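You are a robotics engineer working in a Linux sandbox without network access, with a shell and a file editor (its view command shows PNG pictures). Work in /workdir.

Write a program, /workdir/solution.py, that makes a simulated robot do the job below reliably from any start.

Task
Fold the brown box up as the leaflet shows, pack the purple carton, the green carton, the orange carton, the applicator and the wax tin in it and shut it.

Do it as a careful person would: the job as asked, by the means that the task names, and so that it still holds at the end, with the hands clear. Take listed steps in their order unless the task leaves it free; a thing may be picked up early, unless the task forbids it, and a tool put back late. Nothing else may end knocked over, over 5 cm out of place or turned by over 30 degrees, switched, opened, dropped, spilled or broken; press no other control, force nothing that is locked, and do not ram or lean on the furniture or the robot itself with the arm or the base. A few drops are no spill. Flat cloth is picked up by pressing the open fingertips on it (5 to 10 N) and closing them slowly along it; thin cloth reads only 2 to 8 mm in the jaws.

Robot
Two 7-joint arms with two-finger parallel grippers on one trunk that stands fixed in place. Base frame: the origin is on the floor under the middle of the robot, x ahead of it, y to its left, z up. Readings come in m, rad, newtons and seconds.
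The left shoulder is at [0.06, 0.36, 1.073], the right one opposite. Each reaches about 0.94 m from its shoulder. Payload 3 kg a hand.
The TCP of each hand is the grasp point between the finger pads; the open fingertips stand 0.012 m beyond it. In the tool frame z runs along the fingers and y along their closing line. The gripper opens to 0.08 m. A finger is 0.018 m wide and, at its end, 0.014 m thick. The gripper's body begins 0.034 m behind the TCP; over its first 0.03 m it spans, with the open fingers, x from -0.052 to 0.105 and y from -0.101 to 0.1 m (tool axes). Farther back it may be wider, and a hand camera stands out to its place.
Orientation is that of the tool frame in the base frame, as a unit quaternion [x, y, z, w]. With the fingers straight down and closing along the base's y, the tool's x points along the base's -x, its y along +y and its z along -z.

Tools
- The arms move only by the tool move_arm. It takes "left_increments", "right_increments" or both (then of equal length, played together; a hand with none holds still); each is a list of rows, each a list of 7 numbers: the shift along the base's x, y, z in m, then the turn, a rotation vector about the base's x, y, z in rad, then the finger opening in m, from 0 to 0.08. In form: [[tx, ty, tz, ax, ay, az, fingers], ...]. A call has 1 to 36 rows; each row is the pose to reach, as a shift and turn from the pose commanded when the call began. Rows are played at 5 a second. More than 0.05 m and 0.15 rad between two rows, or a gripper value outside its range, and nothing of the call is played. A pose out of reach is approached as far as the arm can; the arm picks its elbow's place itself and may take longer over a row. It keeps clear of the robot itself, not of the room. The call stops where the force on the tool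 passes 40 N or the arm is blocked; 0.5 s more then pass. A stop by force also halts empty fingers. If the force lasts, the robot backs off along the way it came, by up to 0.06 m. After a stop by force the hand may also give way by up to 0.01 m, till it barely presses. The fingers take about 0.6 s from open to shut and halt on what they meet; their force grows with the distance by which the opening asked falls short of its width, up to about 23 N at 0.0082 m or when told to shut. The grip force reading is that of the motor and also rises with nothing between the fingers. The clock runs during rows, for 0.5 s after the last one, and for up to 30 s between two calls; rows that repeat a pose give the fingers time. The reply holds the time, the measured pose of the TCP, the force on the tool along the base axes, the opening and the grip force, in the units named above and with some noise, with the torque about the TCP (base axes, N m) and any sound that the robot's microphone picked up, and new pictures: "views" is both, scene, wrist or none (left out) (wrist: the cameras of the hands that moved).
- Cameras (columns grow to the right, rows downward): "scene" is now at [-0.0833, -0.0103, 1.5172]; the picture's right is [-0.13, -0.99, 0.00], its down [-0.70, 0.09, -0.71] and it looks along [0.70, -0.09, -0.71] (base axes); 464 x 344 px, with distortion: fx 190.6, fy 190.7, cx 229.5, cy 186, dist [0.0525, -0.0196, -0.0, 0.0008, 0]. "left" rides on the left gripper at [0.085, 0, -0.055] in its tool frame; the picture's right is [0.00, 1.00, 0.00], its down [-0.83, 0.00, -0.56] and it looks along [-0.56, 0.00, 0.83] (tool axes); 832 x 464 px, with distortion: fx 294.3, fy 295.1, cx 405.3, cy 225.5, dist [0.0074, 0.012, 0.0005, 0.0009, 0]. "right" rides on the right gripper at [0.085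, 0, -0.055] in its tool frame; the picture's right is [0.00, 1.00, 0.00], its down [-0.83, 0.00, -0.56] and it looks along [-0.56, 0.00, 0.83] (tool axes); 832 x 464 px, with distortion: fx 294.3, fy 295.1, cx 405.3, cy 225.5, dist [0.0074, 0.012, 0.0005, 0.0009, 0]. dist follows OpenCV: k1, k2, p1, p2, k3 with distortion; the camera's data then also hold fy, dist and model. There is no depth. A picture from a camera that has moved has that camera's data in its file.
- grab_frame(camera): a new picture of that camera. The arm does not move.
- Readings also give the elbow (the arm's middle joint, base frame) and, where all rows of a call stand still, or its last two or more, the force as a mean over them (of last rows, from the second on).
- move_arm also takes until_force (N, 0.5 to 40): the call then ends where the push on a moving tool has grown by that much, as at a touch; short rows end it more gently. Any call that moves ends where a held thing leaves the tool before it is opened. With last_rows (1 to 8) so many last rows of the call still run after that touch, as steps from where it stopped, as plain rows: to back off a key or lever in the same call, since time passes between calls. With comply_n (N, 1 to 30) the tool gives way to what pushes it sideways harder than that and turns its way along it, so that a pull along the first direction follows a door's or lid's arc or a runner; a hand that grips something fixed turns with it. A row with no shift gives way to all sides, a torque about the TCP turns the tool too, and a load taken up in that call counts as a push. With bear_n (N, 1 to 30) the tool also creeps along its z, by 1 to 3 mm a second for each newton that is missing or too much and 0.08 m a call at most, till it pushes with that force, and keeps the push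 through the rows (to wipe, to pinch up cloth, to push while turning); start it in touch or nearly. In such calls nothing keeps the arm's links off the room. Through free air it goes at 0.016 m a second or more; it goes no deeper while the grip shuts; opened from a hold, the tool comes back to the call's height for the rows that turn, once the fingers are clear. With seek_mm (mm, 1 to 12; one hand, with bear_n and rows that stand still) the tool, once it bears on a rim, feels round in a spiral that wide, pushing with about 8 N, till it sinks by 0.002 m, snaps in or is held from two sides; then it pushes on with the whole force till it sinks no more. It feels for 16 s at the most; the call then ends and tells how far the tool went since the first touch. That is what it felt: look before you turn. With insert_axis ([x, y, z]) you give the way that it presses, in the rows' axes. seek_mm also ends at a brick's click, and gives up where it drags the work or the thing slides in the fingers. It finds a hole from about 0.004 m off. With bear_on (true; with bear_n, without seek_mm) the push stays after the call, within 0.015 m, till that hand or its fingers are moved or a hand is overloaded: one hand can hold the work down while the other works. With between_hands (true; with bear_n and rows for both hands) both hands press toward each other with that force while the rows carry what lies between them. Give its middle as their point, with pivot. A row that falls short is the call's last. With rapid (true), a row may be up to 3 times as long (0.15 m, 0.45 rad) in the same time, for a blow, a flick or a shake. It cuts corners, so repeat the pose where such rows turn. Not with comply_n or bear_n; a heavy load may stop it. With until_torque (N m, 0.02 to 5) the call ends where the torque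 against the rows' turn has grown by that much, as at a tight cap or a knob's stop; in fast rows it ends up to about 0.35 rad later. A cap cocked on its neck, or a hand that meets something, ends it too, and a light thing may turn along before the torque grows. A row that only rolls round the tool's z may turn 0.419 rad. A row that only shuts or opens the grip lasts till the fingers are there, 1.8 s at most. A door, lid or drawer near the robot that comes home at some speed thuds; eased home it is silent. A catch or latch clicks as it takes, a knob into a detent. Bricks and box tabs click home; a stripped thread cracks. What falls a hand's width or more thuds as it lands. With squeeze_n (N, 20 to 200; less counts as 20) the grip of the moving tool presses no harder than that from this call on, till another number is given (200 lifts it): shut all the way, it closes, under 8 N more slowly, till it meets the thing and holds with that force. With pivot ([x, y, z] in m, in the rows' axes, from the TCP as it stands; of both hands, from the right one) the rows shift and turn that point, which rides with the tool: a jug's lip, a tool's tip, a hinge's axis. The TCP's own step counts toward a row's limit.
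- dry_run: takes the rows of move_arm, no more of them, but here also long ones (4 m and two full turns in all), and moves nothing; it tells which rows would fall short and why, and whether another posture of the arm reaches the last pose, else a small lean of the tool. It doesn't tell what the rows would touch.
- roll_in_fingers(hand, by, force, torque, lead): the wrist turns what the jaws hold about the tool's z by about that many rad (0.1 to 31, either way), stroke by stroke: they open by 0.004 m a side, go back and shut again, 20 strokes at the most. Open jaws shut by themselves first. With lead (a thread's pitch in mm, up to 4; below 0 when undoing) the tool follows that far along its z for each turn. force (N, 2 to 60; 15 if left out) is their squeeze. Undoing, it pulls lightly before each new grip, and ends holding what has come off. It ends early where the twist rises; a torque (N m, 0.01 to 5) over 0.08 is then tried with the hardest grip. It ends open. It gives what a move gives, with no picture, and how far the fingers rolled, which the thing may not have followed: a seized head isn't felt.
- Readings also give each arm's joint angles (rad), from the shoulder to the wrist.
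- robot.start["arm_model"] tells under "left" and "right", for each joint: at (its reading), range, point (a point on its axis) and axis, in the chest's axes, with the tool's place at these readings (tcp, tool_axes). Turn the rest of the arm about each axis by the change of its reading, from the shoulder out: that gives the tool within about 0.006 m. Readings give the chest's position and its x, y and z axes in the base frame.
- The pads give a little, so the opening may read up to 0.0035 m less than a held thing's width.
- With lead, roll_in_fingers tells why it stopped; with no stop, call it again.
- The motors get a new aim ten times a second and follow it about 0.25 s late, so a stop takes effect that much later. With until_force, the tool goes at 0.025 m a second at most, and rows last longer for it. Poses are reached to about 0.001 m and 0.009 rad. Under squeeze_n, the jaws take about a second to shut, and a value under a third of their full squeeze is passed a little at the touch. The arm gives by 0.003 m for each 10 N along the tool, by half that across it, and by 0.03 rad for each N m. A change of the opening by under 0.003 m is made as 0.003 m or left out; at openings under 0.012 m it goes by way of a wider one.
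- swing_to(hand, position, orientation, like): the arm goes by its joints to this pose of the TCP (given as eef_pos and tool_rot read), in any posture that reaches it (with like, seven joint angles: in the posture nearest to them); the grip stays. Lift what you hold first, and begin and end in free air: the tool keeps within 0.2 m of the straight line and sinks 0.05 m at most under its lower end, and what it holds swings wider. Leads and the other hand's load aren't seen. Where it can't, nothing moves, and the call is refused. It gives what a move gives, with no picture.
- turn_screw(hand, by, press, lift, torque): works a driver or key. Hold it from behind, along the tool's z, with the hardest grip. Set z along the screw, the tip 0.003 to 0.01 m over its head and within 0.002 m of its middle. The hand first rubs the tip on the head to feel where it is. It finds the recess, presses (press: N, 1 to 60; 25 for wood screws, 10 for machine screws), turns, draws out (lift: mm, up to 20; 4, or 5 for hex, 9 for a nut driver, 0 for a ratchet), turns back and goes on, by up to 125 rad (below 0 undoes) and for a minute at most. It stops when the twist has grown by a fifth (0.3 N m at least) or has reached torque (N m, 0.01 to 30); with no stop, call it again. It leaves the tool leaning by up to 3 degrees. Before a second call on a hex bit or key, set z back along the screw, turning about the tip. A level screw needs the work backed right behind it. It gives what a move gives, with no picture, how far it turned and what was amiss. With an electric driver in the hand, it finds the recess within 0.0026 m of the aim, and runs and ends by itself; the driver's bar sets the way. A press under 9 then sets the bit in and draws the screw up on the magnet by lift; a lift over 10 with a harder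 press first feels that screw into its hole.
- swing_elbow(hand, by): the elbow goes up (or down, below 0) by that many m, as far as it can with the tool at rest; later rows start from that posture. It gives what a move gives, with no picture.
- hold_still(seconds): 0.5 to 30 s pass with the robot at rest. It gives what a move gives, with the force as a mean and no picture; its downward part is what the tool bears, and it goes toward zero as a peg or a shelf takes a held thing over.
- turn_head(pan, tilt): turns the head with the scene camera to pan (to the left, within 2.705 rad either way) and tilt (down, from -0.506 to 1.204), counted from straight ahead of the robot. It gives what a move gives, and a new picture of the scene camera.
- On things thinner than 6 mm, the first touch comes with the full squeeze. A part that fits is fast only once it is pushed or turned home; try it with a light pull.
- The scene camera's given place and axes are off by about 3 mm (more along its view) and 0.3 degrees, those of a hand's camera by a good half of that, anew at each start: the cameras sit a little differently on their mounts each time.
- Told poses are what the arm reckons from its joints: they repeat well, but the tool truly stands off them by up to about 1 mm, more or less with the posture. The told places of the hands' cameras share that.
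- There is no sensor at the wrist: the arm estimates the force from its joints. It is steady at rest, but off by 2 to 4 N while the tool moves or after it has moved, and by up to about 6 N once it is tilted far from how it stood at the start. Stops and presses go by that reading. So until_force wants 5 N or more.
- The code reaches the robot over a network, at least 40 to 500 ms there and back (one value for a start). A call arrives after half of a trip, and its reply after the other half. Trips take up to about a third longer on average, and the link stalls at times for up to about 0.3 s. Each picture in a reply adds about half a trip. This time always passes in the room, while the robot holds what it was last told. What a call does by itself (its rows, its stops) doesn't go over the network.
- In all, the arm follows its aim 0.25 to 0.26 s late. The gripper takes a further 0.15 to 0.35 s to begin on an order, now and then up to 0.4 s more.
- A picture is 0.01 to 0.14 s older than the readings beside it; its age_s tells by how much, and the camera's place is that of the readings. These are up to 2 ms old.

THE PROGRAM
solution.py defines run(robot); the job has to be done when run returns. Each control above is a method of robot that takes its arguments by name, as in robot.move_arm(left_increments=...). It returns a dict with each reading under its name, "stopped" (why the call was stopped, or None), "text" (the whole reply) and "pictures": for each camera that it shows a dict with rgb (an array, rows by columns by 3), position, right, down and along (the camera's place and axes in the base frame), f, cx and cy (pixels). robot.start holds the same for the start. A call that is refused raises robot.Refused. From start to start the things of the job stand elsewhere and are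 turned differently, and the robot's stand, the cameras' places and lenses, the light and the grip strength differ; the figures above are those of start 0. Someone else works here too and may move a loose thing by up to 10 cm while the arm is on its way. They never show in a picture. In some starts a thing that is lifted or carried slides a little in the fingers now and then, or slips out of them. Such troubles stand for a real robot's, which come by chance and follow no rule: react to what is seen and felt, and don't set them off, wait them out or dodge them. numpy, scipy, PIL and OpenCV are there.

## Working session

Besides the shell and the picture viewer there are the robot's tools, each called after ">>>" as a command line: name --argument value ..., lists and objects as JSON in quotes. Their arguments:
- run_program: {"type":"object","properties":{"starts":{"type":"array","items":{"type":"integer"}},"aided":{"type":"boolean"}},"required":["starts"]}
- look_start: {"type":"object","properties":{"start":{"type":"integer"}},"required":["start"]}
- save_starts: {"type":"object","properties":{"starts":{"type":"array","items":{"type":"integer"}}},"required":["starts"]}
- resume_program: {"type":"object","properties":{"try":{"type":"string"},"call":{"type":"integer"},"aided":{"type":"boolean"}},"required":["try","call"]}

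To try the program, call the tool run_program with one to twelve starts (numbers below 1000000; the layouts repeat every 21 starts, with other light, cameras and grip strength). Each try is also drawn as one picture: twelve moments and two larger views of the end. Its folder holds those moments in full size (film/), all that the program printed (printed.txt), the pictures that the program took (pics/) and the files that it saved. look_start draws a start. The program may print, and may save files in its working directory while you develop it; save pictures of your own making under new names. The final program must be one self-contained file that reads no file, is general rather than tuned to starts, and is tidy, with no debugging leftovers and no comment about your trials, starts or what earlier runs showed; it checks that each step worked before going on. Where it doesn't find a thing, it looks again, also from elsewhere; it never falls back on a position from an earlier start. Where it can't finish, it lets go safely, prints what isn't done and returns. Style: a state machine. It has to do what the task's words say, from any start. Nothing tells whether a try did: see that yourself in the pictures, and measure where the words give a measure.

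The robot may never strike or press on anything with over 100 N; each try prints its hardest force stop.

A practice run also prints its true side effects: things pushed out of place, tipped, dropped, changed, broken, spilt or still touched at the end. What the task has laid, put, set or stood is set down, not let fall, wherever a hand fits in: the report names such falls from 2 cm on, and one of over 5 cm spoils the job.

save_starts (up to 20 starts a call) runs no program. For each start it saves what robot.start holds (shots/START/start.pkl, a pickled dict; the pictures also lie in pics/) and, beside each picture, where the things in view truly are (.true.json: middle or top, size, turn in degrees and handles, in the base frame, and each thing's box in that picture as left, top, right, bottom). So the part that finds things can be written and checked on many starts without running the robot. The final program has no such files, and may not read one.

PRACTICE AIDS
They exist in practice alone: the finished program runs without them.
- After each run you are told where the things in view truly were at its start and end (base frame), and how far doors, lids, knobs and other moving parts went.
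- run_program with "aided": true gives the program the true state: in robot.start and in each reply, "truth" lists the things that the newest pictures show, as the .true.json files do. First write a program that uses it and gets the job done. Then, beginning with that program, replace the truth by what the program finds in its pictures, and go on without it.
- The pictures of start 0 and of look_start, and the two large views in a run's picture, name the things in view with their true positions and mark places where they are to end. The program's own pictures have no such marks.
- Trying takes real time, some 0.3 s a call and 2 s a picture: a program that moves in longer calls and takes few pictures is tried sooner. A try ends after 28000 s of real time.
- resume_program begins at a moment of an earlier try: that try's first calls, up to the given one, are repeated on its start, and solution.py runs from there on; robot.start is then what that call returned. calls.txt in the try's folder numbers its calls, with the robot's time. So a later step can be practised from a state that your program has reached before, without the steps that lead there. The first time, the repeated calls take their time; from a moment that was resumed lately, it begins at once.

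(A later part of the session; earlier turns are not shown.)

View /workdir/tmp/a.png

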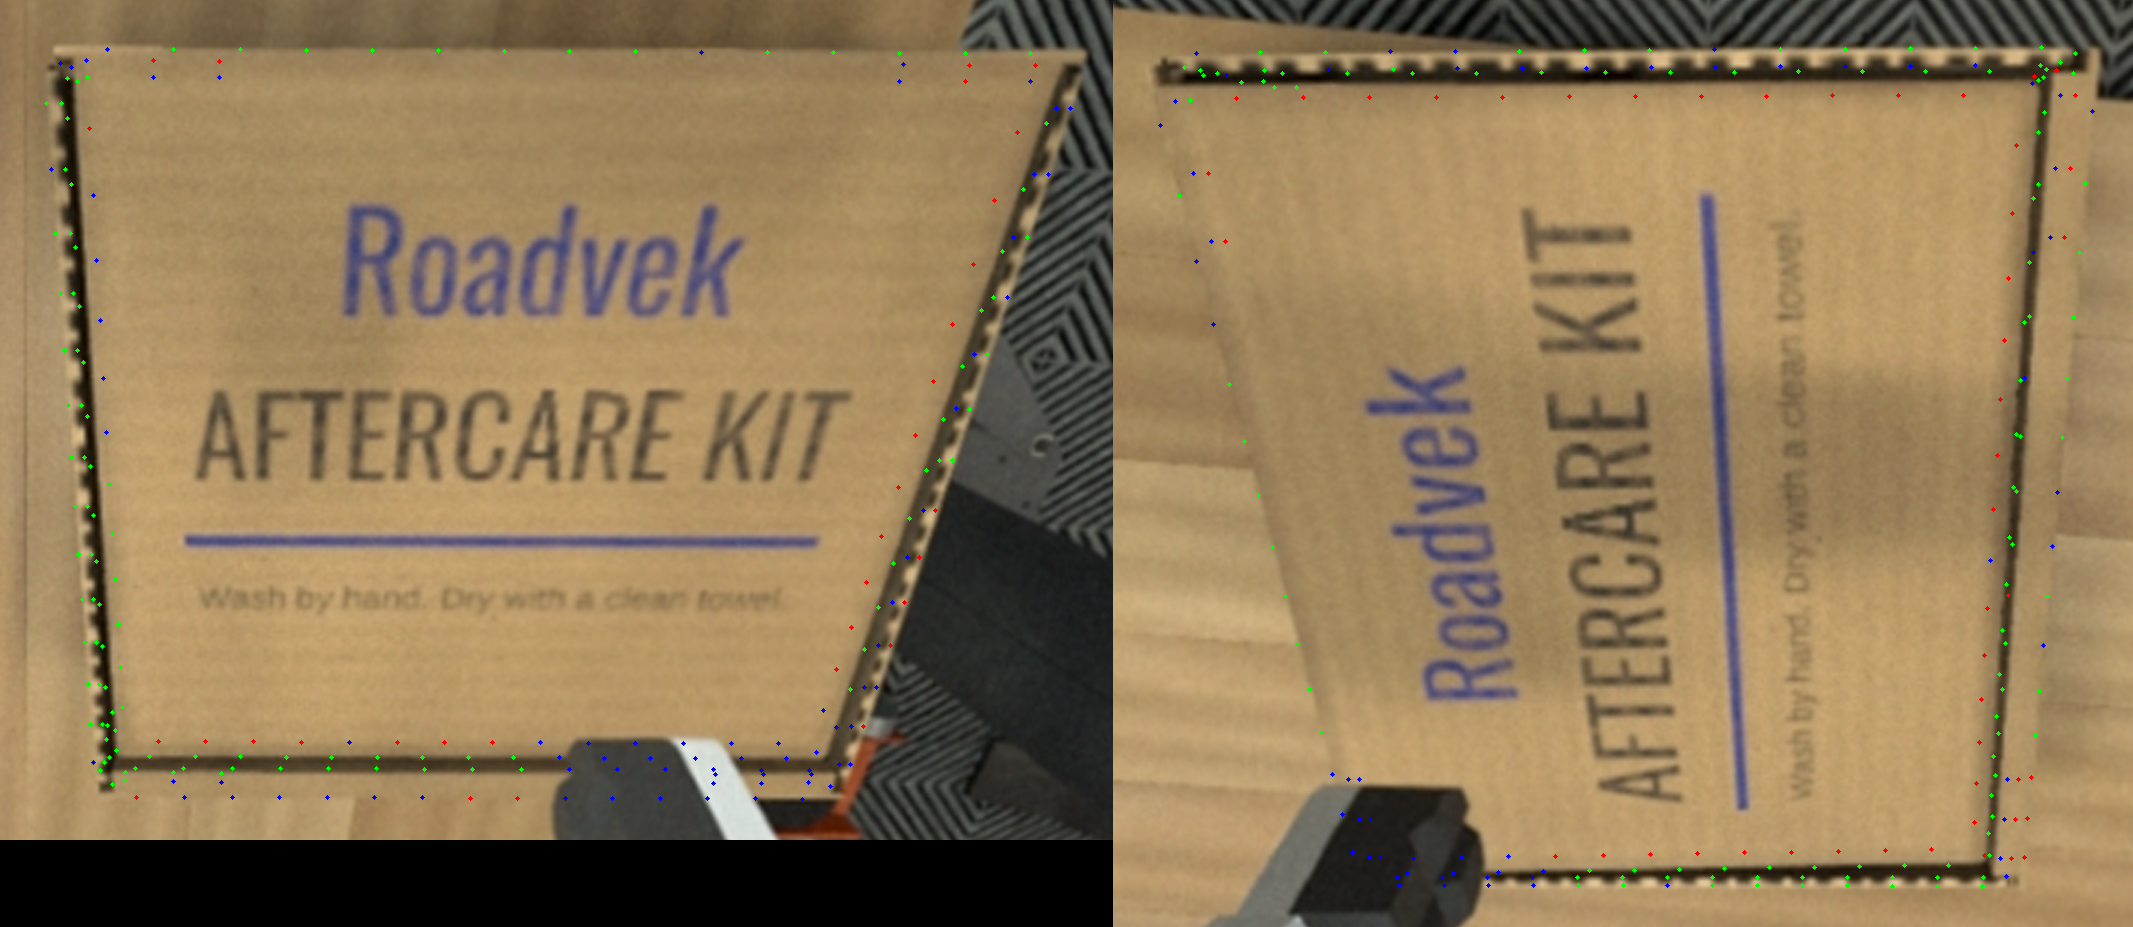

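```bash
cd /workdir && wc -l src/*.py && cat src/build.sh
```

```text
  239 src/a_geometry.py
  168 src/b_arms.py
  524 src/c_eyes.py
  524 src/d_hands.py
  157 src/e_pack.py
  237 src/f_job.py
  165 src/z_dev.py
 2014 total
#!/bin/bash
cd /workdir; if [ "$1" = final ]; then cat src/[a-f]_*.py > solution.py; else cat src/[a-f]_*.py src/z_dev.py $2 > solution.py; fi
python3 -c "import solution"
```

```bash
cd /workdir && cat src/a_geometry.py src/b_arms.py
```

```text
"""Folds a mailer box from its flat blank, packs five goods in it and shuts it.

The job is a state machine (class Job). Each state makes one move (class Hands), looks at the
outcome through the wrist cameras (class Eyes) and picks the next state from what it sees.

Places in the room are in metres. Places on the box are in millimetres, in its own axes: X points
to the side wall nearest the robot, Y to the lid, Z up. Angles are in degrees unless noted.
"""
import collections
import contextlib
import enum
import functools
import math
import re

import cv2
import numpy as np
from scipy.spatial.transform import Rotation as Rot

LEFT, RIGHT = 'left', 'right'
OTHER = {LEFT: RIGHT, RIGHT: LEFT}
UP = np.array([0.0, 0.0, 1.0])
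TABLE = 0.74        # height of the table top
TIP = 0.012         # from the TCP to the fingertips
CARD = 3.0          # thickness of the card, mm
REACH = 0.712       # longest usable stretch of an arm
SHOULDER = {LEFT: np.array([0.06, 0.36, 1.073]), RIGHT: np.array([0.06, -0.36, 1.073])}
WRIST_MIDDLE = {LEFT: -1.45, RIGHT: 1.3}    # middle of each hand's range of turn, rad


class Setback(Exception):
    """A move or a look went wrong; the state may be tried again."""


# ---------------------------------------------------------------------------- geometry

def sind(angle):
    return math.sin(math.radians(angle))


def cosd(angle):
    return math.cos(math.radians(angle))


def tand(angle):
    return math.tan(math.radians(angle))


def atand(y, x):
    return math.degrees(math.atan2(y, x))


def wrap(angle, period=2 * math.pi):
    return (angle + period / 2) % period - period / 2


def unit(v):
    return np.asarray(v, float) / np.linalg.norm(v)


def turn_about(axis, angle):
    return Rot.from_rotvec(np.asarray(axis, float) * math.radians(angle))


def tool_turn(fingers, camera):
    """Orientation with the fingers along one direction and the hand's camera towards another."""
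    z = unit(fingers)
    y = unit(np.cross(z, camera))
    return Rot.from_matrix(np.column_stack([np.cross(y, z), y, z]))


def stretch(hand, tip, turn):
    """How far the arm must stretch to put its fingertips at this pose."""
    z = turn.apply(UP)
    span = tip - 0.219 * z - SHOULDER[hand]
    along = span @ z
    return math.hypot(along, np.linalg.norm(span - along * z) - 0.088)


def hand_yaw(hand, turn):
    """The hand's turn about the vertical, unwrapped to the range of its wrist, rad."""
    back, z = turn.apply([-1, 0, 0]), turn.apply(UP)
    axis = np.cross(z, -UP)
    if np.linalg.norm(axis) > 1e-6:
        back = Rot.from_rotvec(unit(axis) * math.atan2(np.linalg.norm(axis), -z[2])).apply(back)
    return WRIST_MIDDLE[hand] + wrap(math.atan2(back[1], back[0]) - WRIST_MIDDLE[hand])


def leaned(pose, axis, angle, pivot=0.0):
    """The pose tilted about an axis through the point that lies pivot above the fingertips."""
    tilt = turn_about(axis, angle)
    return (pose[0] + UP * pivot - tilt.apply(UP * pivot), tilt * pose[1], *pose[2:])


def lean_needed(hand, poses, axis, pivot=0.0):
    """The least tilt that brings all these poses within reach."""
    for angle in range(40):
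        if all(stretch(hand, *leaned(p, axis, angle, pivot)[:2]) <= REACH for p in poses):
            break
    return angle


# ---------------------------------------------------------------------------- the box

Panel = collections.namedtuple('Panel', 'parent hinge outward outline')


def mirrored(half):
    return half + [(-x, y) for x, y in reversed(half)]


def blank_panels():
    """The panels as they lie in the flat blank. Each outline begins and ends at the hinge."""
    panels = {
        'base': Panel(None, (0, 0), (0, 0), mirrored([(101.5, -91.5), (101.5, 91.5)])),
        'front': Panel('base', (0, -91.5), (0, -1), mirrored([(103, -91.5), (103, -144.5)])),
        'ridge': Panel('front', (0, -144.5), (0, -1), mirrored([(98.6, -144.5), (98.6, -151.5)])),
        'inner': Panel('ridge', (0, -151.5), (0, -1), mirrored(
            [(98.6, -151.5), (96, -202.7), (74, -202.7), (73, -205.7), (42, -205.7), (41, -202.7)])),
        'back': Panel('base', (0, 91.5), (0, 1), mirrored([(101.5, 91.5), (101.5, 144.5)])),
        'lid': Panel('back', (0, 144.5), (0, 1), mirrored([(97, 144.5), (97, 317)])),
        'flap': Panel('lid', (0, 317), (0, 1), mirrored([(93, 317), (81, 362)])),
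    }
    side = [(101.5, -88.5), (154.5, -88.5), (154.5, 88.5), (101.5, 88.5)]
    ear = [(104.5, 88.5), (104.5, 148.5), (142.5, 148.5), (152.5, 128.5), (152.5, 88.5)]
    wing = [(97, 151.5), (108, 154), (120, 163), (133, 181.5), (142, 200), (142, 294.5), (97, 310.5)]
    for name, sx in (('near', 1), ('far', -1)):
        panels[f'{name} side'] = Panel('base', (sx * 101.5, 0), (sx, 0), [(sx * x, y) for x, y in side])
        panels[f'{name} wing'] = Panel('lid', (sx * 97, 255), (sx, 0), [(sx * x, y) for x, y in wing])
        for end, sy in (('front', -1), ('back', 1)):
            panels[f'{name} {end} ear'] = Panel(
                f'{name} side', (sx * 128, sy * 88.5), (0, sy), [(sx * x, sy * y) for x, y in ear])
    return panels


PANELS = blank_panels()
HINGED = list(PANELS)[1:]
SIDES = ['near side', 'far side']
FRONT_EARS = ['far front ear', 'near front ear']
BACK_EARS = ['near back ear', 'far back ear']
WINGS = ['near wing', 'far wing']


class Box:
    """Where the box stands and how far each panel is folded. The yaw is in rad."""

    def __init__(self, x, y, yaw, folds=None):
        self.origin = np.array([x, y, TABLE])
        self.yaw = yaw
        self.turn = Rot.from_euler('z', yaw)
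        self.folds = dict(folds or dict.fromkeys(HINGED, 0.0))

    def point(self, x, y, z):
        return self.origin + self.turn.apply([x, y, z]) / 1000

    def way(self, x, y, z):
        return self.turn.apply([x, y, z])

    def local(self, point):
        return self.turn.inv().apply(np.asarray(point) - self.origin) * 1000

    def holds(self, point):
        """Whether the point lies over the box's floor."""
        x, y, _ = self.local(point)
        return abs(x) < 100 and abs(y) < 88

    def lid_point(self, back, lid, x, along, below=0.0):
        """A point of the lid, given the folds of the back wall and of the lid."""
        slope = back + lid
        return self.point(x, 91.5 + 53 * cosd(back) + along * cosd(slope) - below * sind(slope),
                          1.5 + 53 * sind(back) + along * sind(slope) + below * cosd(slope))

    def top(self):
        """The height of the box's highest point."""
        frames = panel_frames(self.folds)
        return TABLE + max((np.array(PANELS[name].outline) @ turn[0, 2, :2] + shift[0, 2]).max()
                           for name, (turn, shift) in frames.items()) / 1000


def panel_frames(folds):
    """The turns and shifts that take each panel from the flat blank to the folded box.

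    A fold may be an array of angles; all turns and shifts are stacks.
    """
    frames = {'base': (np.eye(3)[None], np.zeros((1, 3)))}
    for name in HINGED:
        panel = PANELS[name]
        pivot = np.array([*panel.hinge, CARD / 2])
        fold = Rot.from_rotvec(np.outer(np.radians(folds[name]), np.cross([*panel.outward, 0], UP))).as_matrix()
        turn, shift = frames[panel.parent]
        frames[name] = (turn @ fold, shift + (turn @ (pivot - fold @ pivot)[..., None])[..., 0])
    return frames


class Crease:
    """The upright plane across a crease that lies on the table: mm outward from it and mm up."""

    WIDTH = {'near side': 53, 'far side': 53, 'near wing': 45, 'far wing': 45, 'flap': 45,
             'ridge': 58.5, 'front': 53}

    def __init__(self, box, name, x=0.0):
        panel = PANELS[name]
        self.origin = box.point(panel.hinge[0] + x, panel.hinge[1], 0)
        self.outward = box.way(*panel.outward, 0)
        self.along = box.way(abs(panel.outward[1]), abs(panel.outward[0]), 0)
        self.width = self.WIDTH[name]
        self.fold = box.folds[name] + (box.folds['inner'] if name == 'ridge' else 0)

    def point(self, out, up):
        return self.origin + (self.outward * out + UP * up) / 1000

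    def local(self, point):
        return np.array([(point - self.origin) @ self.outward, point[2] - TABLE]) * 1000

    def turn(self, roll):
        """A hand that closes across the crease, its outer finger raised by the roll."""
        return tool_turn(sind(roll) * self.outward - cosd(roll) * UP, self.along)

    def stance(self, inset, roll, gap, height=CARD):
        """The pose whose inner finger stands so far inside the crease."""
        half = gap / 2 + 9
        return self.point(half * cosd(roll) - inset, height + half * sind(roll)), self.turn(roll)

    def edge_in_hand(self, inset, fold, roll):
        """The panel's edge as seen from the inner fingertip: across the jaws and up the fingers."""
        out = inset + self.width * cosd(fold) + 1.5 * sind(fold)
        up = self.width * sind(fold) - 1.5 * cosd(fold) - 1.5
        return out * cosd(roll) + up * sind(roll), up * cosd(roll) - out * sind(roll)

    def gap_at(self, inset, fold, roll):
        """The opening at which the outer finger touches the panel."""
        if fold < 90 + roll:
            return self.edge_in_hand(inset, fold, roll)[0] - 9
        return (inset * sind(fold) + 1.5 + 1.5 * cosd(fold)) / sind(fold - roll) - 9

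    def inset_for(self, roll):
        """The inset at which the outer finger of the open hand touches the panel's edge."""
        return (89 / cosd(roll) - self.width * cosd(self.fold) - 1.5 * sind(self.fold)
                - (self.width * sind(self.fold) - CARD) * tand(roll))


# ---------------------------------------------------------------------------- the arms

class Arms:
    """Moves the fingertips along waypoints (tip, turn[, opening in mm]) and keeps the readings."""

    TRAVEL_HEIGHT = 0.87
    ELBOW_OUT = [-2.0, 0.7, 1.9, 2.4, -0.75, 1.1, -1.3]     # the posture of a parked arm, rad

    def __init__(self, robot):
        self.robot = robot
        self.reply = robot.start
        self.clicks = 0
        self.opening = {h: min(80.0, self.gap(h)) for h in (LEFT, RIGHT)}
        self.aim = {h: self.pose(h) for h in (LEFT, RIGHT)}

    def pose(self, hand):
        turn = Rot.from_quat(self.reply[hand + '_tool_rot'])
        return np.array(self.reply[hand + '_eef_pos']) + turn.apply(UP * TIP), turn

    def tip(self, hand):
        return self.pose(hand)[0]

    def force(self, hand):
        return np.array(self.reply[hand + '_force'])

    def gap(self, hand):
        return 1000 * self.reply[hand + '_opening']

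    def grip(self, hand):
        return self.reply[hand + '_gripper_force']

    def sync(self, hand):
        self.aim[hand] = self.pose(hand)

    @staticmethod
    def increments(start, poses):
        """The rows of move_arm that lead from start through the poses."""
        tcp = start[0] - start[1].apply(UP * TIP)
        return [[*(tip - turn.apply(UP * TIP) - tcp), *(turn * start[1].inv()).as_rotvec(), gap / 1000]
                for tip, turn, gap in poses]

    def call(self, rows, **options):
        """One move_arm. Tells whether it ran to its end."""
        rows = {h + '_increments': np.array(r, float).tolist() for h, r in rows.items()}
        try:
            self.reply = self.robot.move_arm(**rows, views='none', **options)
        except self.robot.Refused as refusal:
            raise Setback(f'a move was refused: {refusal}') from refusal
        self.clicks += self.reply['text'].count('click')
        return not self.reply['stopped']

    def interpolate(self, hand, waypoints, step):
        """Poses close enough for rows, turning the way round that the wrist allows."""
        (tip0, turn0), gap = self.aim[hand], self.opening[hand]
        poses = []
        for tip, turn, *opening in waypoints:
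            gap = opening[0] if opening else gap
            yaw0, yaw = hand_yaw(hand, turn0), hand_yaw(hand, turn)
            lean0, lean = turn0 * Rot.from_euler('z', yaw0), turn * Rot.from_euler('z', yaw)
            tilt = (lean * lean0.inv()).as_rotvec()
            rows = max(np.linalg.norm(tip - tip0) / step, (np.linalg.norm(tilt) + abs(yaw - yaw0)) / 0.13)
            for s in np.linspace(0, 1, max(1, math.ceil(rows - 1e-6)) + 1)[1:]:
                between = Rot.from_rotvec(tilt * s) * lean0 * Rot.from_euler('z', -yaw0 - (yaw - yaw0) * s)
                poses.append((tip0 + (tip - tip0) * s, between, gap))
            tip0, turn0 = tip, turn
        return poses

    def follow(self, waypoints, step=0.04, laden=False, **options):
        """Plays the waypoints of one or both hands. Tells whether the hands got there.

        Card that slips off a finger stops a call too; only a laden hand stays stopped then.
        """
        paths = {h: self.interpolate(h, w, step) for h, w in waypoints.items()}
        count = max(len(path) for path in paths.values())
        for path in paths.values():
            path += [path[-1]] * (count - len(path))
        first = 0
        while first < count:
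            end = first + 1
            while end < min(count, first + 36) and all(
                    (path[end][1] * self.aim[h][1].inv()).magnitude() < 2.8 for h, path in paths.items()):
                end += 1
            done = self.call({h: self.increments(self.aim[h], path[first:end]) for h, path in paths.items()},
                             **options)
            if not done and not laden and 'held thing' in self.reply['stopped']:
                first = min(end - 1, first + int(re.search(r'row (\d+)', self.reply['stopped'])[1]) - 1)
                for hand in paths:
                    self.sync(hand)
                continue
            for hand, path in paths.items():
                self.aim[hand], self.opening[hand] = path[end - 1][:2], path[end - 1][2]
            if not (done and all(self.arrived(hand) for hand in paths)):
                for hand in paths:
                    self.sync(hand)
                return False
            first = end
        return True

    def arrived(self, hand):
        (tip, turn), (aim, aim_turn) = self.pose(hand), self.aim[hand]
        give = 0.006 + 0.0007 * np.linalg.norm(self.force(hand))
        return np.linalg.norm(tip - aim) < give and (turn * aim_turn.inv()).magnitude() < 0.08

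    def move(self, hand, *waypoints, **options):
        return self.follow({hand: waypoints}, **options)

    def must(self, hand, *waypoints, **options):
        if not self.move(hand, *waypoints, **options):
            raise Setback(f"the {hand} hand did not arrive ({self.reply['stopped'] or 'out of reach'})")
        return True

    def shift(self, hand, by, *opening, **options):
        tip, turn = self.aim[hand]
        return self.move(hand, (tip + by, turn, *opening), **options)

    def set_jaws(self, hand, opening):
        return self.shift(hand, np.zeros(3), opening)

    def rows(self, hand, rows, **options):
        """Plays rows that count from the pose last commanded, as moves in contact need."""
        done = self.call({hand: rows}, **options)
        self.sync(hand)
        self.opening[hand] = 1000 * rows[-1][6]
        return done

    def nudge(self, hand, shifts, **options):
        return self.rows(hand, [[*by, 0, 0, 0, self.opening[hand] / 1000] for by in shifts], **options)

    def route(self, hand, tip, turn, opening, height=TRAVEL_HEIGHT):
        """Waypoints up, across and down."""
        self.sync(hand)
        here, here_turn = self.aim[hand]
        rise = [(np.array([*here[:2], height]), here_turn)] if here[2] < height - 0.005 else []
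        return rise + [(np.array([*tip[:2], max(height, tip[2])]), turn, opening), (tip, turn)]

    def travel(self, hand, tip, turn, opening, height=TRAVEL_HEIGHT):
        self.must(hand, *self.route(hand, tip, turn, opening, height))

    def park(self, hand):
        """Takes the hand up and out to its own side, clear of the other arm and of the view."""
        aside = np.array([0, 1.0 if hand == LEFT else -1.0, 0])
        place, upright = np.array([0.48, 0.40 if hand == LEFT else -0.60, 1.0]), tool_turn(-UP, aside)
        for last in (False, True):
            self.sync(hand)
            tip, turn = self.aim[hand]
            if np.linalg.norm(tip - place) < 0.01:
                break
            risen = np.array([*tip[:2], max(tip[2], 0.86)])
            away = risen + 0.3 * (place - risen)
            if not (self.must if last else self.move)(hand, (risen, turn), (away, turn), (place, upright, 80)):
                self.shift(OTHER[hand], 0.05 * (UP - aside))
        if self.cramped(hand):
            with contextlib.suppress(self.robot.Refused):
                self.reply = self.robot.swing_to(hand=hand, position=(place + UP * TIP).tolist(),
                                                 orientation=upright.as_quat().tolist(), like=self.ELBOW_OUT)
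            self.sync(hand)

    def cramped(self, hand):
        """Whether the shoulder stands so that the arm could not reach across."""
        return self.reply[hand + '_joint angles'][1] < 0.1

    def wait(self, seconds):
        self.reply = self.robot.hold_still(seconds=seconds)

    def picture(self, camera):
        return self.robot.grab_frame(camera=camera)['pictures'][camera]
```

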